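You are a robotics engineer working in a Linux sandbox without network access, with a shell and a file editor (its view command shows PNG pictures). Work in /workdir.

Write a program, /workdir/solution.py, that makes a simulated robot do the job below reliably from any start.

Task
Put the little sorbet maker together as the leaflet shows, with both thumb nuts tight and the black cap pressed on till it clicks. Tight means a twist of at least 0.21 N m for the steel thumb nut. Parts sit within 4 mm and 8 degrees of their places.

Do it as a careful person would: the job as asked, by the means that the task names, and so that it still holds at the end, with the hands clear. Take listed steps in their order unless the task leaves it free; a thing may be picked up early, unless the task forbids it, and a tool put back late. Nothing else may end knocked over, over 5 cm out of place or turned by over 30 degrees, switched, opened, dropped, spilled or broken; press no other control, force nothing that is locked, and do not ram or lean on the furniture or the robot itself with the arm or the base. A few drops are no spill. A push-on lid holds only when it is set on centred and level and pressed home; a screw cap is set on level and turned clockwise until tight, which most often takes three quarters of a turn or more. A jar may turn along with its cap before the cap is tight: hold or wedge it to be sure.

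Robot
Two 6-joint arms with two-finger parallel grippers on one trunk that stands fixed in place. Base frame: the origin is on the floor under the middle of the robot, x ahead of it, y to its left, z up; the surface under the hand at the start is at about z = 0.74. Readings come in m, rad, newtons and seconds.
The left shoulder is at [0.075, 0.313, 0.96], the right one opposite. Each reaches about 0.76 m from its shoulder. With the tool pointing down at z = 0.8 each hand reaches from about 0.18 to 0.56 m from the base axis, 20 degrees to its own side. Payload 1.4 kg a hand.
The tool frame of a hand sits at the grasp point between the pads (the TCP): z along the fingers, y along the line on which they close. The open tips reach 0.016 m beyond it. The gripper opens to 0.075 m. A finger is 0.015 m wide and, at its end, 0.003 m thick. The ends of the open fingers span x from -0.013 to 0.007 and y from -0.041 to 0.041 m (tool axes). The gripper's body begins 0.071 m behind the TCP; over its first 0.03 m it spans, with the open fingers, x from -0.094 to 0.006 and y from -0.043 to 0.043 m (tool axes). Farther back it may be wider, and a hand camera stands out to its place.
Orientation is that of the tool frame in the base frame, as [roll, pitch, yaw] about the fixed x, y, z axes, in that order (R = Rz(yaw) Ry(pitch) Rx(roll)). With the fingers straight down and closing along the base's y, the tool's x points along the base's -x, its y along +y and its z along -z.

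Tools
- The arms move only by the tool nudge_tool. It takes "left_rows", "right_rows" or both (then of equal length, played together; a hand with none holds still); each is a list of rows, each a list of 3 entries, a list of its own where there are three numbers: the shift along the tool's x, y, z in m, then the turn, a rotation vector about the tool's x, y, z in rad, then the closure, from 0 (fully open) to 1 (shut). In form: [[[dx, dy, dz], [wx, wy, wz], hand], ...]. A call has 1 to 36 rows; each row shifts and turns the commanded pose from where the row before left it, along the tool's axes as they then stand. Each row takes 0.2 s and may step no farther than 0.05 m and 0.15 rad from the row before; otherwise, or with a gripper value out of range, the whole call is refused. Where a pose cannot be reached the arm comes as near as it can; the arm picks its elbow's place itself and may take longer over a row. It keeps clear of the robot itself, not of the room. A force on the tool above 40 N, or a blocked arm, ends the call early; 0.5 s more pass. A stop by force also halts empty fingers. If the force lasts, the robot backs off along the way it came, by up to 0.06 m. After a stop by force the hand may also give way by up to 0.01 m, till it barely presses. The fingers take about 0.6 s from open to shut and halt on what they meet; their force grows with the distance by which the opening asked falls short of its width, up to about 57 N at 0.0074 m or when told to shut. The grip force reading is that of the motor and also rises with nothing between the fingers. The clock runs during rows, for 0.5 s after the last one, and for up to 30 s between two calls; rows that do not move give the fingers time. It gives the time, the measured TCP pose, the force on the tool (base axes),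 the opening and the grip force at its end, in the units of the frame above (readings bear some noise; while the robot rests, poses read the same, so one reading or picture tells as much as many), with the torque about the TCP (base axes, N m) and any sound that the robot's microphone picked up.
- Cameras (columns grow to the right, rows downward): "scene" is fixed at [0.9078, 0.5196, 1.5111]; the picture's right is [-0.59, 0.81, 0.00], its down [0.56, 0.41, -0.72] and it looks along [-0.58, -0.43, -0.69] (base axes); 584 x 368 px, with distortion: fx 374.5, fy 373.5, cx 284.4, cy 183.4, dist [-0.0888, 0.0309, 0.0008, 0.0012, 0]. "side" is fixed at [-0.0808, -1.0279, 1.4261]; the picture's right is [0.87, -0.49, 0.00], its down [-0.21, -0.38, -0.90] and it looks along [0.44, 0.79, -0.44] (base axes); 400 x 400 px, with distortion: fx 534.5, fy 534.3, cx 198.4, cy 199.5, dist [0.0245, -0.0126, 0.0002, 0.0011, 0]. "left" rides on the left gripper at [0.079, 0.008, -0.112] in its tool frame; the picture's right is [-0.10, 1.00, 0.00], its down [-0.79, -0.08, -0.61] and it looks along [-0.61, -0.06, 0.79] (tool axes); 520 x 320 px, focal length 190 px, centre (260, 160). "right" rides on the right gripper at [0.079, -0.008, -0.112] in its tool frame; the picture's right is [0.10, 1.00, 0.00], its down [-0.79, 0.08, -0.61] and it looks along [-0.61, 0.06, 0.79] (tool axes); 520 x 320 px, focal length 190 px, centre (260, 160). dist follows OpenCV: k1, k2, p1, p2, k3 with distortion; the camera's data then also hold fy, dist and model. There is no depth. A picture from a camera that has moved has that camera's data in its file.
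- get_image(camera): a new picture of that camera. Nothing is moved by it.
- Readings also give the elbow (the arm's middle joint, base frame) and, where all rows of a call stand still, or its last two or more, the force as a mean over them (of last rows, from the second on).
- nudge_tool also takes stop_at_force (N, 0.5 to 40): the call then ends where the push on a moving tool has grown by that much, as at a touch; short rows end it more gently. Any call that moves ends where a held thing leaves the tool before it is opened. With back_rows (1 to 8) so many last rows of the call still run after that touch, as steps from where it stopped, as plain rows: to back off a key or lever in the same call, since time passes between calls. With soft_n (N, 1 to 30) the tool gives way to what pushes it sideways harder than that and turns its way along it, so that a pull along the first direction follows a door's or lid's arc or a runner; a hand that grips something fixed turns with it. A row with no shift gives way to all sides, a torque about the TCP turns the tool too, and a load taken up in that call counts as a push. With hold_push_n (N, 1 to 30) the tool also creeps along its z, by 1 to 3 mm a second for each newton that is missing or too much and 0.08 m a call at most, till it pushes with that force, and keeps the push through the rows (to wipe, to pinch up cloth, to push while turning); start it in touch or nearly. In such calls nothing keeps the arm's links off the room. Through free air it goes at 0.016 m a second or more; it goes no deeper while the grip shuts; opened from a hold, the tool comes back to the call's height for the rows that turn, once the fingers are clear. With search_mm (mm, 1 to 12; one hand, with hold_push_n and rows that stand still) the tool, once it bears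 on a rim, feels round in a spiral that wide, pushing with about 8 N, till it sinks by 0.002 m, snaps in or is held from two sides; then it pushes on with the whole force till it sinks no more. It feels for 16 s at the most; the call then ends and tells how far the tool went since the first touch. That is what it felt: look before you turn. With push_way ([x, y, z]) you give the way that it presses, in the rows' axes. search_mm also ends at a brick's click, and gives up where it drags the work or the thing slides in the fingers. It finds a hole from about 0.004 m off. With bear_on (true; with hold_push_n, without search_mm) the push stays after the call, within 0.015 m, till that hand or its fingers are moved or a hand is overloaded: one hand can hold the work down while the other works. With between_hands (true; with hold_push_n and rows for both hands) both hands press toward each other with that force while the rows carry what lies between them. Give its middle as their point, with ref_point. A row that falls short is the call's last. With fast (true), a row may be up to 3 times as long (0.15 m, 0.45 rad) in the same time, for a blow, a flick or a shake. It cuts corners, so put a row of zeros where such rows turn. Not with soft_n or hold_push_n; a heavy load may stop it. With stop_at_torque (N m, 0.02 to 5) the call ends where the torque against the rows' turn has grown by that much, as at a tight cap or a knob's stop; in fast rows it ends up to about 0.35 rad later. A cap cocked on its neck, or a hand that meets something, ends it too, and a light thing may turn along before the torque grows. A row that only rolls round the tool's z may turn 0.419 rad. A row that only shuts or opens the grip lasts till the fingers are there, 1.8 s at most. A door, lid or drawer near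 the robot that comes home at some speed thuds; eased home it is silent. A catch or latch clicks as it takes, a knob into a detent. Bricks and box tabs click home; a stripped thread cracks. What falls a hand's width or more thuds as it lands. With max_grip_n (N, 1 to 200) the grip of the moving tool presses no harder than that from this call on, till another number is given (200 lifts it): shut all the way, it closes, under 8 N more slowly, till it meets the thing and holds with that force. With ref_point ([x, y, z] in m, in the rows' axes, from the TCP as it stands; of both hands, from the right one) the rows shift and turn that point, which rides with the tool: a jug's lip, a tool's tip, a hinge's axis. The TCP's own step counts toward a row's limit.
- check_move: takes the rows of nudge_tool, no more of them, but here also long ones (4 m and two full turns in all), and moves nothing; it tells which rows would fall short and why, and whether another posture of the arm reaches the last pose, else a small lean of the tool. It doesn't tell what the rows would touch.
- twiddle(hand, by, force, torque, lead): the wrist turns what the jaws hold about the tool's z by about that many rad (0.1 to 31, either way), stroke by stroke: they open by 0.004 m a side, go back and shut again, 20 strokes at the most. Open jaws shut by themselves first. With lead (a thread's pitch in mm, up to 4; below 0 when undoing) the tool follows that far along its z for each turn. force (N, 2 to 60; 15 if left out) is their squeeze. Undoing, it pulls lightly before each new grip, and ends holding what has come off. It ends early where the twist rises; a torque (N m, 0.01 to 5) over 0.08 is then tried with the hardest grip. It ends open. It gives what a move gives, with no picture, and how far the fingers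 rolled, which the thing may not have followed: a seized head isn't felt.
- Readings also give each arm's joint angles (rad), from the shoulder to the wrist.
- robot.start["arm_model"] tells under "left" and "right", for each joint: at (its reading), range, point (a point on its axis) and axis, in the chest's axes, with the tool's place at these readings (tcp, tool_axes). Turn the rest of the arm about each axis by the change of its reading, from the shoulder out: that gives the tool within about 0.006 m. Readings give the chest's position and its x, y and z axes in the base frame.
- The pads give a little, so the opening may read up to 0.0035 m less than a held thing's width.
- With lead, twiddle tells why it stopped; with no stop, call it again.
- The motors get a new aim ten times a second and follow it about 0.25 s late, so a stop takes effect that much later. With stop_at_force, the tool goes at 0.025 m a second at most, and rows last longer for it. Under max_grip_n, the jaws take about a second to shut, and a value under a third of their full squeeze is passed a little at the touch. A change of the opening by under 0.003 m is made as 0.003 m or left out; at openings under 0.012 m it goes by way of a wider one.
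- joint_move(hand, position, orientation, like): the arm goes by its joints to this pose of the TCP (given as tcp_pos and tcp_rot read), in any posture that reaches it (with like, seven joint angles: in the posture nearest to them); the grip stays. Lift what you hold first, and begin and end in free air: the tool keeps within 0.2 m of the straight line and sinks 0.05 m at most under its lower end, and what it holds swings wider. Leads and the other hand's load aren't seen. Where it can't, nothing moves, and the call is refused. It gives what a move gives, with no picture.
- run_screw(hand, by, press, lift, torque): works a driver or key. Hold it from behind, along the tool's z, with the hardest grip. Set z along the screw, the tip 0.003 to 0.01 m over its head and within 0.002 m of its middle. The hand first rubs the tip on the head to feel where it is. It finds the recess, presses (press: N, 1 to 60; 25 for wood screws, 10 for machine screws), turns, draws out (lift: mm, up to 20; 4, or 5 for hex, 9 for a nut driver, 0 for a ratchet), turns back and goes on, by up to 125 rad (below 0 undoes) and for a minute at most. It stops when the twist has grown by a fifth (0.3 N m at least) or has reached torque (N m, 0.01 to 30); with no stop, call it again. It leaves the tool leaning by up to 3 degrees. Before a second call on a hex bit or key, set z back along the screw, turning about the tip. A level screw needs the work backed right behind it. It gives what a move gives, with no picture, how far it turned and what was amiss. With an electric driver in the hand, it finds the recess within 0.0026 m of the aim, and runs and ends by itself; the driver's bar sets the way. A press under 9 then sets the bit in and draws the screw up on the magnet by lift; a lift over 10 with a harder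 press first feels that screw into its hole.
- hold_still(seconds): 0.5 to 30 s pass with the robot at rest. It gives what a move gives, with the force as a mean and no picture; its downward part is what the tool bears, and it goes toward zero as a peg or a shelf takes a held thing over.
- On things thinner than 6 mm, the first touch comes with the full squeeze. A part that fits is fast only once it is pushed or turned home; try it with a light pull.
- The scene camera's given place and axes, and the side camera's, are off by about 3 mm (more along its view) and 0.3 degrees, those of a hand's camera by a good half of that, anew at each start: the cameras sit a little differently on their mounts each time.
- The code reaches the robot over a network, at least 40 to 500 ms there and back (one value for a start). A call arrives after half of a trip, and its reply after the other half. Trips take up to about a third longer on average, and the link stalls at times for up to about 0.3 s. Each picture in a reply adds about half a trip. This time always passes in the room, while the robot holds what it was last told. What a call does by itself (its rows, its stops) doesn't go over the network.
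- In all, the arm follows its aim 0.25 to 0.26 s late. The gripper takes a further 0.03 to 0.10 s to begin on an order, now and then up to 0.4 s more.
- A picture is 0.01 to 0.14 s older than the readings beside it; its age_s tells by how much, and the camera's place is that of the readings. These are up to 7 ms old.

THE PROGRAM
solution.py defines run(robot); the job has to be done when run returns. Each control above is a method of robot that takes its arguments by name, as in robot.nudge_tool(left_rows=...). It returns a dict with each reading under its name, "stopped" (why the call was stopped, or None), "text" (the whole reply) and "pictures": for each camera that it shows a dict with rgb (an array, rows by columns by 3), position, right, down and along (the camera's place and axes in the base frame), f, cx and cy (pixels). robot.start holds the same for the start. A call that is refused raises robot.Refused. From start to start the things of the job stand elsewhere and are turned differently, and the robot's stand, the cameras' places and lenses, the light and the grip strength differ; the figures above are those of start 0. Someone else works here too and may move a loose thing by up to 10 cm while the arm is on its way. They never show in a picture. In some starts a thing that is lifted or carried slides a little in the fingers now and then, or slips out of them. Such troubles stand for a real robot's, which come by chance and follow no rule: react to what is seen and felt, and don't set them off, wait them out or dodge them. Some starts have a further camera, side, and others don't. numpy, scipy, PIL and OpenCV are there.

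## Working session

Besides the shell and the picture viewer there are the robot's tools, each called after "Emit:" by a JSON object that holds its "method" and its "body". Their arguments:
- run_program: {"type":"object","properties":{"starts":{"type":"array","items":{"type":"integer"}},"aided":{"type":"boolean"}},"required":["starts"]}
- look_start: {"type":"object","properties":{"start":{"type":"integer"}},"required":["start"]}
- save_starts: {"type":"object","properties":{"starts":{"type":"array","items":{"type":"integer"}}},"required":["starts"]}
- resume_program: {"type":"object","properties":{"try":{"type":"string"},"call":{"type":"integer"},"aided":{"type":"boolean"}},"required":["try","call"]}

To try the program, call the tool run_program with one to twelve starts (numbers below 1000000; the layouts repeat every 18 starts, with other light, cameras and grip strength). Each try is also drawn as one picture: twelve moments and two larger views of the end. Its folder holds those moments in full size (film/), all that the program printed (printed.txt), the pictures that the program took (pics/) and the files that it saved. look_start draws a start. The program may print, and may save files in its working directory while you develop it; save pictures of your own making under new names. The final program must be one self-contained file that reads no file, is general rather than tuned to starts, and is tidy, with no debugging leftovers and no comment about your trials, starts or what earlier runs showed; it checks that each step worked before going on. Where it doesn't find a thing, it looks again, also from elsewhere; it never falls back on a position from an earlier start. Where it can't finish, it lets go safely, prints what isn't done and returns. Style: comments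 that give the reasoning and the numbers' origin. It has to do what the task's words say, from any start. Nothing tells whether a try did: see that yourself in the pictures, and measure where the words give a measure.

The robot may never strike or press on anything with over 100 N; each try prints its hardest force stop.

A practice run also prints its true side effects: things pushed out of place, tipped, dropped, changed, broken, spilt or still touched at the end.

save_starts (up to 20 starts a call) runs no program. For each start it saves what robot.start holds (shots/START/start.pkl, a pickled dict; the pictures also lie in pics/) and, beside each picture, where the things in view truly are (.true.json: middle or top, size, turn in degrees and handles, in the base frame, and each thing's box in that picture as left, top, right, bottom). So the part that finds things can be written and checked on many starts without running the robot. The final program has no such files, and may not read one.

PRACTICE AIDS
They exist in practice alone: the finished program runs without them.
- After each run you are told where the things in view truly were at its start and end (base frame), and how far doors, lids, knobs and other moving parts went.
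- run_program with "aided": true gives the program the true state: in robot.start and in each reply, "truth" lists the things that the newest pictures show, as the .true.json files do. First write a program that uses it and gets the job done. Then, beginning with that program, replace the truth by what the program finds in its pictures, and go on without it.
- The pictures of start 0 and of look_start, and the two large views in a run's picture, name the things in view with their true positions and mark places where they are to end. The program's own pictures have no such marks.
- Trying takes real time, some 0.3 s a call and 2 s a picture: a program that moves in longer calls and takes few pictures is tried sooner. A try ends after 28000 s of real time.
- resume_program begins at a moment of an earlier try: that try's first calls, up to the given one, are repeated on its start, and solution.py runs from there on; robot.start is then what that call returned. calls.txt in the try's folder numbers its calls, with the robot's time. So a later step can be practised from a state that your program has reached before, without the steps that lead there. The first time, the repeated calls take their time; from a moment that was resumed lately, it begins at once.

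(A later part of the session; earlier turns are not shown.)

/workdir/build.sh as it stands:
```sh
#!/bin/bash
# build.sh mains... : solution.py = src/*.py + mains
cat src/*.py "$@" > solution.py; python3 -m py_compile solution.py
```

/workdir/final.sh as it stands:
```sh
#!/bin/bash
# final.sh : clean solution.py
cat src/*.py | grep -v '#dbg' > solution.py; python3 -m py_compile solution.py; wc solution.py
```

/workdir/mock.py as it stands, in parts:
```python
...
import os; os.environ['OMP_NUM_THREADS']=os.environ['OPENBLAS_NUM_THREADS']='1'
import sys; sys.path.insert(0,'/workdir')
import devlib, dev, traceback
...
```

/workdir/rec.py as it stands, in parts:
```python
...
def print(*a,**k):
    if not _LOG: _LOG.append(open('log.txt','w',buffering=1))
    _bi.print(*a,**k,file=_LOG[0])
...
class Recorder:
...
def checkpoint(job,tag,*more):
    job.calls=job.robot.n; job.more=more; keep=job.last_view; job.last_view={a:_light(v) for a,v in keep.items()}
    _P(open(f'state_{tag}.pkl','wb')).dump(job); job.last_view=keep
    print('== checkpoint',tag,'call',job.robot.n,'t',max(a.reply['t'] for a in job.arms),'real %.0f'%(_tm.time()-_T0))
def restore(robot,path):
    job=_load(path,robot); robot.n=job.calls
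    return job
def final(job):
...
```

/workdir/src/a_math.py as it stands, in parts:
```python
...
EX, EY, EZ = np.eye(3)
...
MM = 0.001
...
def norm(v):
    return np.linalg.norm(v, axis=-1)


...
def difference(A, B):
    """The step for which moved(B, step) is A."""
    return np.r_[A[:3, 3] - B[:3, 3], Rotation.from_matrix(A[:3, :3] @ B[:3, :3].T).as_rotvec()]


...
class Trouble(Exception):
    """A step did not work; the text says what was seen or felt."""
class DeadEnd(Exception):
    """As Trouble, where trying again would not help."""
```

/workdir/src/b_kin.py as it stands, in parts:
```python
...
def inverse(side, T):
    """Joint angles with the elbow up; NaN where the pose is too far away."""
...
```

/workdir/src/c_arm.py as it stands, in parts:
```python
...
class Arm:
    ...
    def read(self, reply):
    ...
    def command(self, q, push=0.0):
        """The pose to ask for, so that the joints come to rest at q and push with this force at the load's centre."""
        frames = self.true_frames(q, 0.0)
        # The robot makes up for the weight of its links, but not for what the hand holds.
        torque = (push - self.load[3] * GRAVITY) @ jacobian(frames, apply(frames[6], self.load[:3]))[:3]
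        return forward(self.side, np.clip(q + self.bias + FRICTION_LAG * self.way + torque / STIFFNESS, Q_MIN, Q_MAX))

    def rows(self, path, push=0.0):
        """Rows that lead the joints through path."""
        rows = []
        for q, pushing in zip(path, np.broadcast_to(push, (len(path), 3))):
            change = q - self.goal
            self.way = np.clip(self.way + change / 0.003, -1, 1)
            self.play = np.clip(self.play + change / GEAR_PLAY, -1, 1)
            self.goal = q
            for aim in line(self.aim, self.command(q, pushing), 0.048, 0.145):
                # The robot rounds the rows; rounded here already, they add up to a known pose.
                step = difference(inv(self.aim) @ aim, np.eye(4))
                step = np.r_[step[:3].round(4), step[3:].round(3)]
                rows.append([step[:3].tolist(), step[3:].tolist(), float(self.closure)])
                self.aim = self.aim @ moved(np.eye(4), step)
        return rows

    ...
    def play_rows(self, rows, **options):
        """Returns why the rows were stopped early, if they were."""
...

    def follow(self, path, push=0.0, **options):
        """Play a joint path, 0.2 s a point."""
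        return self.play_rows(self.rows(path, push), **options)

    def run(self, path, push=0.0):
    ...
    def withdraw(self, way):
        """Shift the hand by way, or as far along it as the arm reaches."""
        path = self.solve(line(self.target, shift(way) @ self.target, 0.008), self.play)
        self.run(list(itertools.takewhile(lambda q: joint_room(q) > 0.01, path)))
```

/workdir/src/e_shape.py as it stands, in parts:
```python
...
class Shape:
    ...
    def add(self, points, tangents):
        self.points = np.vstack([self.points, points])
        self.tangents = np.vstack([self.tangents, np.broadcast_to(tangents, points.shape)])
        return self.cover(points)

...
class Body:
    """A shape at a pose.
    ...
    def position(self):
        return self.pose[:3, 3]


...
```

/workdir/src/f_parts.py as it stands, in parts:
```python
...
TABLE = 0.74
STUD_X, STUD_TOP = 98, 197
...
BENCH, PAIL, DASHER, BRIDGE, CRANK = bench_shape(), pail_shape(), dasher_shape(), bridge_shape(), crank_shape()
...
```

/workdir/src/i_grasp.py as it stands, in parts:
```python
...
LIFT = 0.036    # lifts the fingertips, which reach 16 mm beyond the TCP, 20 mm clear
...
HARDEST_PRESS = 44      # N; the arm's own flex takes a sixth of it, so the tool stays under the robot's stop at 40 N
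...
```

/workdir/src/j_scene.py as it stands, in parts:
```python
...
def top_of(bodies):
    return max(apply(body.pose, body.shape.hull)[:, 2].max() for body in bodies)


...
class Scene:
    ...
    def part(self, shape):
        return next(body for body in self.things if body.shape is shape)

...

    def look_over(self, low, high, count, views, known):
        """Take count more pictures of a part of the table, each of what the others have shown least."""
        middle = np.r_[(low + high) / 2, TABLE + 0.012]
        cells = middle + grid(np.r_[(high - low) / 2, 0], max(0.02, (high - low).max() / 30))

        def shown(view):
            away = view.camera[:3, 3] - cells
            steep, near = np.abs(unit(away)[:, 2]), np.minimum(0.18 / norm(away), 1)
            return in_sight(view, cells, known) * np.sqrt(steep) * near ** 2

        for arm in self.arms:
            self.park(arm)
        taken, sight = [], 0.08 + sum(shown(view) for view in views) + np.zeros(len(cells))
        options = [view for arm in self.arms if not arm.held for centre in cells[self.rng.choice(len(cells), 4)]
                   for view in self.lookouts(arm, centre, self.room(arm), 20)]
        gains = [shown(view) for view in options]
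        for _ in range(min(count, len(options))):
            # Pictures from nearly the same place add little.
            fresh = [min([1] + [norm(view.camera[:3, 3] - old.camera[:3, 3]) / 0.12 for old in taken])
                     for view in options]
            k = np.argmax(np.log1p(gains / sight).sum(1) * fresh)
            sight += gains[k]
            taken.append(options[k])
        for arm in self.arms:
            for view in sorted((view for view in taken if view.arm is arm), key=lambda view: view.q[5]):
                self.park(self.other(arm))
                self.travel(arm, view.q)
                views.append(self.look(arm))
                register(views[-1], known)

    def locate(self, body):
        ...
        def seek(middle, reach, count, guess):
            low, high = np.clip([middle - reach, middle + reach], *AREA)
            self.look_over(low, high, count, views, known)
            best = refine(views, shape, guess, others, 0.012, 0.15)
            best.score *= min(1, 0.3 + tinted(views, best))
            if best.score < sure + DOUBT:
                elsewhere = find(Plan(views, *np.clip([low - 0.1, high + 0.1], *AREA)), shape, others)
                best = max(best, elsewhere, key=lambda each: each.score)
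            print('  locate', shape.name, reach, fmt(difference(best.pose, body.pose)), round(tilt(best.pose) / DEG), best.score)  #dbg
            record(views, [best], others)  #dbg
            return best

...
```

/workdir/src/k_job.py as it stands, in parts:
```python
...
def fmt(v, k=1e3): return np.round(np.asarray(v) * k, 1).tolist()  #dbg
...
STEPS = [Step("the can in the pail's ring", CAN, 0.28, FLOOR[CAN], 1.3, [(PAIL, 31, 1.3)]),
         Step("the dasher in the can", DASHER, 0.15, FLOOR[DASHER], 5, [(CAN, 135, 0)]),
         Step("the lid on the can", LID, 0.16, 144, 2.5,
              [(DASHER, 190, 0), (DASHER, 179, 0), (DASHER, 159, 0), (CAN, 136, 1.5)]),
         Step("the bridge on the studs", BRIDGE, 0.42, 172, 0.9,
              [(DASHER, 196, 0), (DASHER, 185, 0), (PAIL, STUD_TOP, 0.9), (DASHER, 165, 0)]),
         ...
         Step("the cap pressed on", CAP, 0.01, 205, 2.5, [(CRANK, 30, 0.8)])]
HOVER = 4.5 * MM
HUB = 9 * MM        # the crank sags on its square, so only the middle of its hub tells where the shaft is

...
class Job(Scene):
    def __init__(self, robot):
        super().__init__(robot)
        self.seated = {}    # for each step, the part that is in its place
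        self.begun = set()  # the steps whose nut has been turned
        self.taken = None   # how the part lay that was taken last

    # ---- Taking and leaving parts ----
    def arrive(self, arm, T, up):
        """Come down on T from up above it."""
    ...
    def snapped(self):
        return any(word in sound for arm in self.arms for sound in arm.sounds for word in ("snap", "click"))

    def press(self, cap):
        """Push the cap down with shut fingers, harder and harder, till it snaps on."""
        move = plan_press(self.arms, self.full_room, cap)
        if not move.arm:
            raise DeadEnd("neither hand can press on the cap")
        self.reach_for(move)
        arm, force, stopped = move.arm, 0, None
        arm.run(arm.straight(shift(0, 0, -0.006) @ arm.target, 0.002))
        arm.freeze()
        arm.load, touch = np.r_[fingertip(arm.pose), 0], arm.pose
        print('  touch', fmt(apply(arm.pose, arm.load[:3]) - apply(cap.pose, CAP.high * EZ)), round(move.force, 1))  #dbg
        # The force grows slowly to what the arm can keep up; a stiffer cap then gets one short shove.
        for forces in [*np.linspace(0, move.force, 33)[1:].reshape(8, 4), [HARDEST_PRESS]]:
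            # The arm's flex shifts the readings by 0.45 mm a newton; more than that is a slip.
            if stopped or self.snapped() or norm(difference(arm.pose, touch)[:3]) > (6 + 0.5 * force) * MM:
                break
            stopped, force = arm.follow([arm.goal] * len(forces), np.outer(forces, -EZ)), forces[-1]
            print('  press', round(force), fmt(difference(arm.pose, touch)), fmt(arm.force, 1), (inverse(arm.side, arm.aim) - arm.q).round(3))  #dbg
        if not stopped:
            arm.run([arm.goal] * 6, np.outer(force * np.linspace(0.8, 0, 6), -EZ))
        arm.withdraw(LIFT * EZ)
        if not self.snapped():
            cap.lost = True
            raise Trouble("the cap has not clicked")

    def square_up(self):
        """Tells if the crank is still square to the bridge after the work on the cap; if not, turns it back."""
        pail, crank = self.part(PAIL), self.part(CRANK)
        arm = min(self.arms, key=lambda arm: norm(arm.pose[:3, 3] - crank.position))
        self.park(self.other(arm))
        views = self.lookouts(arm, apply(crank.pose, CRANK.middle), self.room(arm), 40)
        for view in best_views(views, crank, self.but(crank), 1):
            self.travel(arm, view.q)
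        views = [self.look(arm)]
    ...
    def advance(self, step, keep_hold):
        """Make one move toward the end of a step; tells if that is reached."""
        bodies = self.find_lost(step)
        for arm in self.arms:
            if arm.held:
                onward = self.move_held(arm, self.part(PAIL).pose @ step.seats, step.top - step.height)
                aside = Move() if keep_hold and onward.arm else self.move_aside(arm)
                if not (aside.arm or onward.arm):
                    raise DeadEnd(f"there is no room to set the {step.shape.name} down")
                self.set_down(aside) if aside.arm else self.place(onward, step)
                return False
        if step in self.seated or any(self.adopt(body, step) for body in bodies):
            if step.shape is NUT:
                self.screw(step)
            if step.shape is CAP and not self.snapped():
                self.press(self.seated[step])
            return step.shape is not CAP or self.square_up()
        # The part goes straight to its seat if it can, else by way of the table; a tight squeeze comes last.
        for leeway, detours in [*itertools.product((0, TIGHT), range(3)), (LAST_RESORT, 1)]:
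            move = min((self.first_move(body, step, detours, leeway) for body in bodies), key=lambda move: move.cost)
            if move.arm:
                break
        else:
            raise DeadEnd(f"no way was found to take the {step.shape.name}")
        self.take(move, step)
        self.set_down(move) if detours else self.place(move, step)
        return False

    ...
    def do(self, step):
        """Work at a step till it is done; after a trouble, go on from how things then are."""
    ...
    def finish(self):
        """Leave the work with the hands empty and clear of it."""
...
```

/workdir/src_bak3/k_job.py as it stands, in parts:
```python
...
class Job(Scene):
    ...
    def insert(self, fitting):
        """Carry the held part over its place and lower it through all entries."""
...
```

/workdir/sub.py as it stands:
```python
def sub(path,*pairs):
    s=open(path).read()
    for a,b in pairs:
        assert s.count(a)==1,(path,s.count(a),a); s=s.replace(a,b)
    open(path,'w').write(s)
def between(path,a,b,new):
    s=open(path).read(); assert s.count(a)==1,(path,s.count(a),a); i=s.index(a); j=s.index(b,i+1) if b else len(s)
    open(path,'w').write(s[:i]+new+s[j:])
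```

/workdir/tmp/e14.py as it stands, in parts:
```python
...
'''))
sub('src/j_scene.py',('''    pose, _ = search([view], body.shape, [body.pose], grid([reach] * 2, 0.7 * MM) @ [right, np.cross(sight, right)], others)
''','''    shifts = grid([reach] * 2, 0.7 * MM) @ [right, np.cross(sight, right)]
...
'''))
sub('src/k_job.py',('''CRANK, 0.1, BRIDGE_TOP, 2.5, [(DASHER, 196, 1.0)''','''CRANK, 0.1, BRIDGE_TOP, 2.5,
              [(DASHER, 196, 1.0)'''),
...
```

```bash
cd /workdir && cp -r src src_bak13 && cat > tmp/e15.py <<'EOF'
import sys,glob; sys.path.insert(0,'/workdir')
from sub import sub,between
sub('src/c_arm.py',('''    def rows(self, path, push=0.0):
        """Rows that lead the joints through path."""
''','''    def rows(self, path, push=0.0, stride=1):
        """Rows that lead the joints through path; fast rows may have a stride of 3."""
'''),("self.command(q, pushing), 0.048, 0.145):","self.command(q, pushing), 0.048 * stride, 0.145 * stride):"),
('''    def follow(self, path, push=0.0, **options):
        """Play a joint path, 0.2 s a point."""
        return self.play_rows(self.rows(path, push), **options)
''','''    def follow(self, path, push=0.0):
        """Play a joint path, 0.2 s a point."""
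        return self.play_rows(self.rows(path, push))

    def shove(self, push):
        """Raise the push in one fast row, so that it is there before the robot can count itself blocked."""
        return self.play_rows(self.rows([self.goal], push, stride=3), fast=True)
'''))
sub('src/j_scene.py',('''    def look_over(self, low, high, count, views, known):
        """Take count more pictures of a part of the table, each of what the others have shown least."""
        middle = np.r_[(low + high) / 2, TABLE + 0.012]
''','''    def look_over(self, low, high, count, views, known, height=0.012):
        """Take count more pictures of an area at a height over the table, each of what the others have shown least."""
        middle = np.r_[(low + high) / 2, TABLE + height]
'''),("k = np.argmax(np.log1p(gains / sight).sum(1) * fresh)","k = np.argmax((np.log1p(gains / sight).sum(1) + 1e-6) * fresh)"),
('''            self.look_over(low, high, count, views, known)
            best = refine''','''            # What was last in or on the pail is first looked for up there; the pail hides the table under it.
            on_pail = shape is not PAIL and reach < 0.1 and norm(middle - self.part(PAIL).position[:2]) < 0.11
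            height = min(top_of([Body(shape, guess)]) - TABLE, STUD_TOP * MM + 0.03) if on_pail else 0.012
            self.look_over(low, high, count, views, known, height)
            best = refine'''))
between('src/k_job.py','''        # The force grows slowly to what the arm can keep up''','''    def square_up''','''
        def slipped():
            # The arm's flex shifts the readings by 0.45 mm a newton; more than that is a slip.
            return norm(difference(arm.pose, touch)[:3]) > (6 + 0.5 * force) * MM

        # The force grows slowly to what the arm can keep up; a stiffer cap then gets one short shove.
        for forces in np.linspace(0, move.force, 33)[1:].reshape(8, 4):
            stopped, force = arm.follow([arm.goal] * 4, np.outer(forces, -EZ)), forces[-1]
            print('  press', round(force), fmt(difference(arm.pose, touch)), fmt(arm.force, 1), (inverse(arm.side, arm.aim) - arm.q).round(3))  #dbg
            if stopped or self.snapped() or slipped():
                break
        else:
            force = next(self.shoves)
            stopped = arm.shove(-force * EZ)
            print('  shove', round(force), fmt(difference(arm.pose, touch)), fmt(arm.force, 1), (inverse(arm.side, arm.aim) - arm.q).round(3))  #dbg
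        cap.lost = slipped() and not self.snapped()
        if not stopped:
            arm.run([arm.goal] * 6, np.outer(force * np.linspace(0.8, 0, 6), -EZ))
        arm.withdraw(LIFT * EZ)
        if not self.snapped():
            raise Trouble("the cap has not clicked")

''')
sub('src/k_job.py',("            force = next(self.shoves)\n","            force, self.shove = self.shove, min(self.shove + SHOVE_STEP, HARDEST_SHOVE)\n"),
('''        self.taken = None   # how the part lay that was taken last
''','''        self.taken = None   # how the part lay that was taken last
        self.doubted = set()            # the steps whose parts were looked for anew, as no hold was found
        self.shove = HARDEST_PRESS      # the force of the next shove on the cap
'''),
('''HOVER = 4.5 * MM
''','''# Each shove on a cap that has not clicked is harder (N), till what arrives is the 45 N that a push fit takes at most.
SHOVE_STEP, HARDEST_SHOVE = 8, 60
HOVER = 4.5 * MM
'''),
('''        else:
            raise DeadEnd(f"no way was found to take the {step.shape.name}")
''','''        else:
            # That may come of a wrong find, so the first time the part is looked for anew.
            for body in bodies:
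                body.lost = True
            failure = DeadEnd if step in self.doubted else Trouble
            self.doubted.add(step)
            raise failure(f"no way was found to take the {step.shape.name}")
'''))
EOF
python3 tmp/e15.py && grep -n "follow(.*=" src/*.py | grep -v "def follow" | cut -c1-160
cat > exp4.py <<'EOF'
def run(robot):
    path,first=eval(open('/workdir/tmp/resume.txt').read())
    robot=Recorder(robot); job=restore(robot,'/workdir/runs/'+path)
    for k,v in dict(alarms=[],doubted=set(),shove=HARDEST_PRESS).items(): job.__dict__.setdefault(k,v)
    undone=list(STEPS[first:])
    try:
        while undone:
            job.do(undone[0])
            checkpoint(job, f'{8 - len(undone)}{undone[0].shape.name}')
            undone.pop(0)
    except (Trouble, DeadEnd, robot.Refused) as reason:
        print(f"Stopped, as {reason}. Not done: {'; '.join(step.text for step in undone)}.")
    except Exception: print(_tb.format_exc())
    job.finish(); final(job)
EOF
echo "('043_start169/state_6crank.pkl',7)" > tmp/resume.txt; ./build.sh rec.py && timeout 300 python3 -u mock.py 7 2>&1 | tail -3; sed -n '/def press/,/def square_up/p' src/k_job.py; grep -n "snap\|fast" mock.py
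```

```text
 7 can 44 | dasher 102 | lid 148 | bridge 196 | nut 425 | nut 670 | crank 719 | cap 823 calls 296 rows 3211 pics 79 cpu 61
    def press(self, cap):
        """Push the cap down with shut fingers, harder and harder, till it snaps on."""
        move = plan_press(self.arms, self.full_room, cap)
        if not move.arm:
            raise DeadEnd("neither hand can press on the cap")
        self.reach_for(move)
        arm, force, stopped = move.arm, 0, None
        arm.run(arm.straight(shift(0, 0, -0.006) @ arm.target, 0.002))
        arm.freeze()
        arm.load, touch = np.r_[fingertip(arm.pose), 0], arm.pose
        print('  touch', fmt(apply(arm.pose, arm.load[:3]) - apply(cap.pose, CAP.high * EZ)), round(move.force, 1))  #dbg

        def slipped():
            # The arm's flex shifts the readings by 0.45 mm a newton; more than that is a slip.
            return norm(difference(arm.pose, touch)[:3]) > (6 + 0.5 * force) * MM

        # The force grows slowly to what the arm can keep up; a stiffer cap then gets one short shove.
        for forces in np.linspace(0, move.force, 33)[1:].reshape(8, 4):
            stopped, force = arm.follow([arm.goal] * 4, np.outer(forces, -EZ)), forces[-1]
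            print('  press', round(force), fmt(difference(arm.pose, touch)), fmt(arm.force, 1), (inverse(arm.side, arm.aim) - arm.q).round(3))  #dbg
            if stopped or self.snapped() or slipped():
                break
        else:
            force, self.shove = self.shove, min(self.shove + SHOVE_STEP, HARDEST_SHOVE)
            stopped = arm.shove(-force * EZ)
            print('  shove', round(force), fmt(difference(arm.pose, touch)), fmt(arm.force, 1), (inverse(arm.side, arm.aim) - arm.q).round(3))  #dbg
        cap.lost = slipped() and not self.snapped()
        if not stopped:
            arm.run([arm.goal] * 6, np.outer(force * np.linspace(0.8, 0, 6), -EZ))
        arm.withdraw(LIFT * EZ)
        if not self.snapped():
            raise Trouble("the cap has not clicked")

    def square_up(self):
31:        return s.reply(heard='snap' if s.pushes==6 else None)
```

```bash
cd /workdir && ./build.sh rec.py exp4.py
```

```text
(no output)
```

Emit:
{"method": "resume_program", "body": {"try": "043_start169", "call": 474, "aided": true}}

```text
start 169: the program ran to its end; ended at 1367 s after 73 calls; force stops 0; side effects: none; picture: runs/044_start169/film.png
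truly, at the start (base frame, m): little sorbet pail middle [0.461, 0.059, 0.838], turned -93.0 degrees; little cream can middle [0.501, -0.175, 0.807], turned -82.0 degrees; little dasher middle [0.348, -0.221, 0.838], turned 116.0 degrees; can lid middle [0.283, 0.035, 0.753], turned -25.0 degrees; iron bridge middle [0.515, 0.327, 0.766], turned -90.0 degrees; little crank middle [0.295, 0.231, 0.769], turned -92.0 degrees; steel thumb nut middle [0.466, 0.337, 0.757], turned 135.0 degrees; steel thumb nut middle [0.314, 0.408, 0.749], turned -43.0 degrees; shaft cap middle [0.299, 0.136, 0.75], turned 161.0 degrees; jalousie leaflet middle [0.681, -0.157, 0.873], turned 90.0 degrees; brass column middle [0.368, 0.545, 0.79], turned -90.0 degrees; roof knob middle [0.368, 0.59, 0.763], turned -90.0 degrees; sorbet maker leaflet middle [0.679, 0.267, 0.873], turned -90.0 degrees; feeder flower middle [0.368, 0.63, 0.763], turned -90.0 degrees
truly, at the end (base frame, m): little sorbet pail middle [0.463, 0.055, 0.838], turned -95.0 degrees; little cream can middle [0.463, 0.054, 0.821], turned -27.0 degrees; can lid middle [0.464, 0.054, 0.895], turned -88.0 degrees; iron bridge middle [0.464, 0.054, 0.917], turned -95.0 degrees; little crank middle [0.498, 0.053, 0.954], turned -3.0 degrees; steel thumb nut middle [0.471, 0.152, 0.932], turned 70.0 degrees; steel thumb nut middle [0.455, -0.043, 0.932], turned 9.0 degrees; shaft cap middle [0.464, 0.055, 0.953], turned 110.0 degrees; brass column middle [0.368, 0.545, 0.79], turned -90.0 degrees; roof knob middle [0.368, 0.59, 0.763], turned -90.0 degrees; feeder flower middle [0.368, 0.63, 0.763], turned -90.0 degrees; feeder flower middle [0.368, 0.675, 0.763], turned -90.0 degrees; feeder flower middle [0.368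, 0.72, 0.763], turned -90.0 degrees; feeder flower middle [0.368, 0.765, 0.763], turned -90.0 degrees; feeder roof middle [0.488, 0.583, 0.757], turned -90.0 degrees
== end t 1366.3 calls 547 real 2855 cpu 15 rss 169
```

```bash
cd /workdir && grep -v -e "measured \(can\|lid\|bridge\|nut\|dasher\)" -e "T .* \(can\|lid\|bridge\|nut\|pail\) " runs/044_start169/log.txt | cut -c1-200
```

```text
cap left 3.2 width 22.0 pitch 18 18 sweep 0 t 1218.6
      T 478 dasher [0.464, 0.055, 0.856] 86.0 0 [0.758, 0.954]
      T 478 crank [0.499, 0.052, 0.954] -4.0 4 [0.918, 0.991]
      T 478 cap [0.298, 0.135, 0.75] 160.0 0 [0.74, 0.76]
  sighted cap [-1.4, -0.2, -0.0, 0.0, 0.0, -0.0] 0.67 17
[0]  sighted pail [-1.3, 1.0, 0.4, 3.1, 1.4, -0.5] 0.69 374
[1]  sighted cap [-0.8, -1.9, 0.1, 0.0, -0.1, 0.0] 0.72 26
[2]  sighted cap [-0.1, 0.2, -0.0, 0.1, -0.0, -0.0] 0.74 43
[3]   arrive [0.6, -0.1, 0.2, -2.0, 1.5, 0.9] [2.5, 0.0, -2.3, 1.2, -2.0, 2.0] [0.8, 1.0, -4.3, -0.3, 0.9, -0.5]
  at pick [-0.7, 0.1, -0.0] [0.7, -0.1, 0.0, -1.9, 1.2, 0.9]
  closed [0.0, -0.4, 0.0, -0.9, 2.1, 0.7] 0.0208 53.9
  lifted [0.3, -0.5, -1.4, 2.1, 1.7, 2.2] 0.0208 [0.0, 0.5, -1.6]
      T 487 cap [0.374, 0.135, 1.015] 110.0 0 [1.005, 1.025]
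  sighted pail [0.4, -1.2, -0.7, 0.0, 2.1, -1.0] 0.81 307
[4]  observer options 60 [ 0.29 -0.42  0.77  0.08  0.81 -0.45] [-171.0, -283.0, 60.4] 2.0
      T 491 cap [0.466, 0.056, 0.985] 110.0 0 [0.975, 0.995]
  sighted pail [-0.8, -0.6, -0.3, -0.4, 1.1, -11.3] 0.89 173
[5]  reconsider [-0.1, -0.2, -0.5, 2.9, -3.5, 0.0] 0.77 [-0.1, -0.2, -1.0, 13.2, -26.4, 0.2] 0.79 22
  measured cap [-0.2, -0.3, -0.6, 0.9, -1.2, 0.0] 0.76 22 [1.2, -2.9, 236.4, -3.6, -12.1, -2356.7] 
  measured pail [0.0, 0.0, 0.3, -0.3, 0.2, 8.7] 0.85 187 ([468.3, 55.1, 738.7], 0.3, [-1.1, -0.9, -2.6, 2.6, 1.5, -1.6]) 
  measured crank [0.4, 0.3, 0.5, 1.9, 0.3, 7.8] 0.73 261 [-0.2, -1.2, 184.2, 46.9, 59.9, -1559.4] 
[6]   arrive [0.1, -0.6, 0.7, -4.1, 1.7, -0.2] [0.6, 0.9, -5.1, 2.6, -4.2, 0.3] [-0.1, 0.9, -3.3, -0.3, 0.5, -0.8]
      T 494 cap [0.465, 0.053, 0.968] 110.0 0 [0.958, 0.978]
  sighted pail [0.7, 0.7, -0.5, -0.4, -0.9, -6.9] 0.88 200
[7]  reconsider [-0.0, -0.1, -0.1, 2.8, -3.4, 0.0] 0.79 [0.2, 0.1, -0.2, 23.7, -49.3, 0.2] 0.82 22
  measured cap [-0.1, 0.0, -0.0, 0.2, -0.2, 0.0] 0.78 22 [-1.6, -1.6, 219.3, -4.6, 3.1, -2361.0] 
  measured pail [0.0, 0.0, 0.3, -0.3, -0.4, 9.8] 0.84 211 ([468.9, 55.9, 738.5], 0.4, [-0.8, -0.7, -2.6, 2.1, 1.0, -1.5]) 
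  measured crank [0.3, 0.3, 0.5, 5.7, -0.9, 11.2] 0.72 276 [-0.2, -1.2, 184.3, 49.5, 56.7, -1557.0] 
[8]    trim [[-0.3, -1.4]] [5.1]
    trim [[-0.5, -0.3]] [5.2]
    trim [[0.3, 0.4]] [6.0]
    trim [[0.7, 0.9]] [5.1]
    trim [[-0.4, -0.4]] [4.4]
    trim [[-1.1, -0.5]] [3.9]
    trim [[0.7, -1.6]] [5.1]
    trim [[0.4, -0.2]] [5.5]
    trim [[-0.8, 1.4]] [5.3]
  dip crank 30.0 [[1.1, -0.1, 0.7]] [-6.2, 5.9, -0.6]
  rubbed [-0.3, 1.2, -4.3, 0.1, 7.8, 4.6]
  sink crank 30.0 -8.4
  seat [1.6, -1.2, 0.5, -3.5, -7.2, -1.5] [5.3, -4.0, 3.3]
  tug [2.1, -3.3] 4.4
  seat [1.9, -0.6, 0.4, -2.8, -14.0, 5.4] [1.7, -1.6, 4.7]
      T 516 dasher [0.464, 0.055, 0.856] 87.0 1 [0.758, 0.955]
      T 516 crank [0.499, 0.052, 0.954] -3.0 5 [0.918, 0.991]
      T 516 cap [0.465, 0.054, 0.954] 109.0 1 [0.944, 0.964]
  sighted pail [0.0, 0.5, -0.3, 0.2, -1.2, -9.8] 0.9 178
[9]  reconsider [1.2, -0.5, -0.4, 1.6, 2.2, 0.0] 0.77 [1.3, -0.6, -0.3, 3.5, 13.8, -15.2] 0.78 45
  measured cap [1.3, -0.5, -0.3, 3.0, 5.5, 0.0] 0.78 45 [-0.4, -1.5, 204.4, -2.9, -9.8, -2350.4] 
  measured pail [-0.0, 0.1, 0.3, -0.1, -0.9, 9.5] 0.86 193 ([468.8, 56.4, 738.6], 0.9, [-1.9, -0.2, -2.7, 2.2, -0.1, -2.6]) 
  measured crank [0.0, 0.0, 0.5, -2.6, 3.9, 11.3] 0.72 270 [-0.5, -1.2, 184.2, 46.1, 67.2, -1556.7] 
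[10]  adopt? [-0.4, -1.5, -0.6, -8.0, -0.9, 5.8]
cap left 4.5 width 0.0 pitch 20 False sweep 0 t 1307.1
  sighted pail [-0.3, 0.3, -0.3, 2.5, 2.6, 3.1] 0.69 419
[11]  sighted pail [0.5, -0.8, 0.3, -0.1, -0.0, -12.9] 0.81 158
[12]  sighted cap [0.5, 0.5, -0.1, -0.1, 0.0, 0.0] 0.66 44
[13]   arrive [-0.3, -0.0, -3.2, 2.7, 8.8, 0.1] [0.4, 6.6, 0.8, 1.5, -2.3, -0.3] [-0.0, 1.9, -2.7, -0.2, -0.0, -1.1]
   arrive [-0.5, -1.1, -3.0, 4.6, 5.7, 1.0] [-3.2, 6.3, 0.8, 0.2, 2.3, -3.6] [-0.1, 1.3, -2.8, -0.4, 0.2, -1.0]
   arrive [0.9, -0.0, -2.9, 2.0, 8.1, -3.9] [1.9, 11.6, -8.5, 4.9, -4.3, 4.8] [0.3, 0.6, -2.9, -0.4, -0.0, -0.7]
  at pick [-1.1, -0.2, 1.1] [-0.5, 1.0, -0.9, -3.0, 6.7, 1.2]
  touch [-1.7, 0.6, 0.5] 32.6
  press 4 [-0.1, 0.0, -1.1, 0.7, 1.9, -2.0] [3.8, -2.8, 5.7] [-0.     0.02   0.012  0.017  0.002 -0.003]
  press 8 [-1.9, 0.2, -2.4, 6.3, 9.1, -1.1] [4.2, -2.1, 9.9] [ 0.002  0.042  0.024  0.029 -0.    -0.   ]
  press 12 [-1.4, 1.3, -3.4, 7.5, 11.9, 1.0] [4.6, -3.4, 14.5] [-0.001  0.062  0.039  0.045  0.001 -0.001]
  press 16 [-2.7, 1.0, -4.9, 9.6, 16.4, -2.9] [-3.3, 3.4, 12.1] [-0.     0.084  0.049  0.063  0.004 -0.002]
  press 20 [-3.9, 1.6, -6.2, 14.6, 22.8, -2.1] [-2.2, 0.1, 17.4] [ 0.     0.104  0.063  0.076  0.002 -0.001]
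  press 24 [-4.8, 2.3, -7.9, 18.7, 31.9, -3.9] [-3.6, 1.4, 19.3] [-0.001  0.121  0.082  0.084  0.005 -0.004]
  press 29 [-6.4, 1.9, -10.1, 23.5, 39.5, -4.4] [1.5, 0.3, 24.9] [ 0.002  0.141  0.094  0.099  0.004 -0.001]
  press 33 [-6.5, 2.2, -15.6, 28.6, 46.0, -5.6] [-1.7, 0.9, 26.4] [ 0.001  0.158  0.096  0.126  0.004 -0.002]
   >> 1349.7 stopped in row 1 (left hand): the arm was blocked (hand on something outside); the commanded pose is now the measured one ['heard: snap', 'stops so far: 1', 'stopped in row 1 (left hand):
   >> 1350.5 None ['stops so far: 1'] ['stops so far']
  shove 44 [-1.8, 0.0, -2.0, 3.0, 6.3, -1.9] [-3.3, 1.3, -0.5] [-0.001  0.003 -0.002 -0.001 -0.    -0.001]
   >> 1352.1 None ['stops so far: 1'] ['stops so far']
   >> 1360.2 None ['stops so far: 1'] ['stops so far']
      T 543 dasher [0.463, 0.055, 0.856] 87.0 0 [0.758, 0.954]
      T 543 crank [0.498, 0.053, 0.954] -3.0 4 [0.918, 0.991]
      T 543 cap [0.464, 0.055, 0.953] 110.0 0 [0.942, 0.963]
  sighted pail [-0.0, 0.1, -0.6, -0.6, -0.3, -1.2] 0.89 188
[14]  sighted crank [-0.9, 1.3, 1.1, 9.9, -3.0, 13.1] 0.67 179
[15]  crank off 2.9
== checkpoint 7cap call 543 t 1360.2 real 2845
   >> 1365.5 None ['stops so far: 1'] ['stops so far']
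   >> 1366.3 None ['stops so far: 1'] ['stops so far']
== end t 1366.3 calls 547 real 2855 cpu 15 rss 169
```

```bash
cd /workdir && ./final.sh && python3 tmp/lint.py; wc -l solution.py; grep -n "dbg\|open(\|pickle\|truth" solution.py | head -20; head -60 solution.py
```

```text
  2731  18930 144117 solution.py
unused top ['run']
unused methods []
unused attrs []
unused local search {'score'}
long lines 0 122
2729 print(f"Stopped: {reason}. Not done: {'; '.join(step.text for step in undone)}.")
triple blank 0
2731 solution.py
"""Puts the little sorbet maker together: can, dasher, lid, bridge, both thumb nuts, crank and cap.

The arms' readings are millimetres and degrees off, and most fits have about a millimetre of play. So the program
  1. takes pictures of the table with both hands, calibrates the arms from them and finds every part by its edges;
  2. plans for each part a hold that also lets it be set into its place, by way of the table if need be;
  3. measures the held part against the pail with both hands' cameras, lowers it, and feels that it goes in;
  4. checks in new pictures that it sits right, the nuts by their twist, and the cap by its click.
A part that has been moved or has slipped is looked for anew, and the step goes on from how things then are.
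"""
import contextlib
import copy
import dataclasses
import functools
import itertools

import cv2
import numpy as np
from scipy import sparse
from scipy.ndimage import maximum_filter1d
from scipy.sparse.csgraph import connected_components
from scipy.spatial import ConvexHull
from scipy.spatial.transform import Rotation

# ----------------------------------------------------------------------------
# Geometry helpers. A pose is a 4x4 matrix; most helpers also take stacks.
# ----------------------------------------------------------------------------
EX, EY, EZ = np.eye(3)
DEG = np.pi / 180
MM = 0.001


def unit(v):
    return v / np.maximum(np.linalg.norm(v, axis=-1, keepdims=True), 1e-12)


def norm(v):
    return np.linalg.norm(v, axis=-1)


def wrap(angle, period=2 * np.pi):
    return (angle + period / 2) % period - period / 2


def shift(*xyz):
    """Pose that shifts by a vector, or by x, y, z."""
    v = np.asarray(xyz[0] if len(xyz) == 1 else xyz, float)
    T = np.broadcast_to(np.eye(4), v.shape[:-1] + (4, 4)).copy()
    T[..., :3, 3] = v
    return T


def spin(axis, angle):
    """Pose that turns about the coordinate axis 0, 1 or 2."""
    angle = np.asarray(angle, float)
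    T = np.broadcast_to(np.eye(4), angle.shape + (4, 4)).copy()
    i, j = (axis + 1) % 3, (axis + 2) % 3
    T[..., i, i] = T[..., j, j] = np.cos(angle)
    T[..., j, i] = np.sin(angle)
    T[..., i, j] = -np.sin(angle)
    return T
```

```bash
cd /workdir && cp solution.py solution_final_a.py && md5sum solution.py
```

```text
4bfd82536fc388ac90b5a4bf2fb20800  solution.py
```

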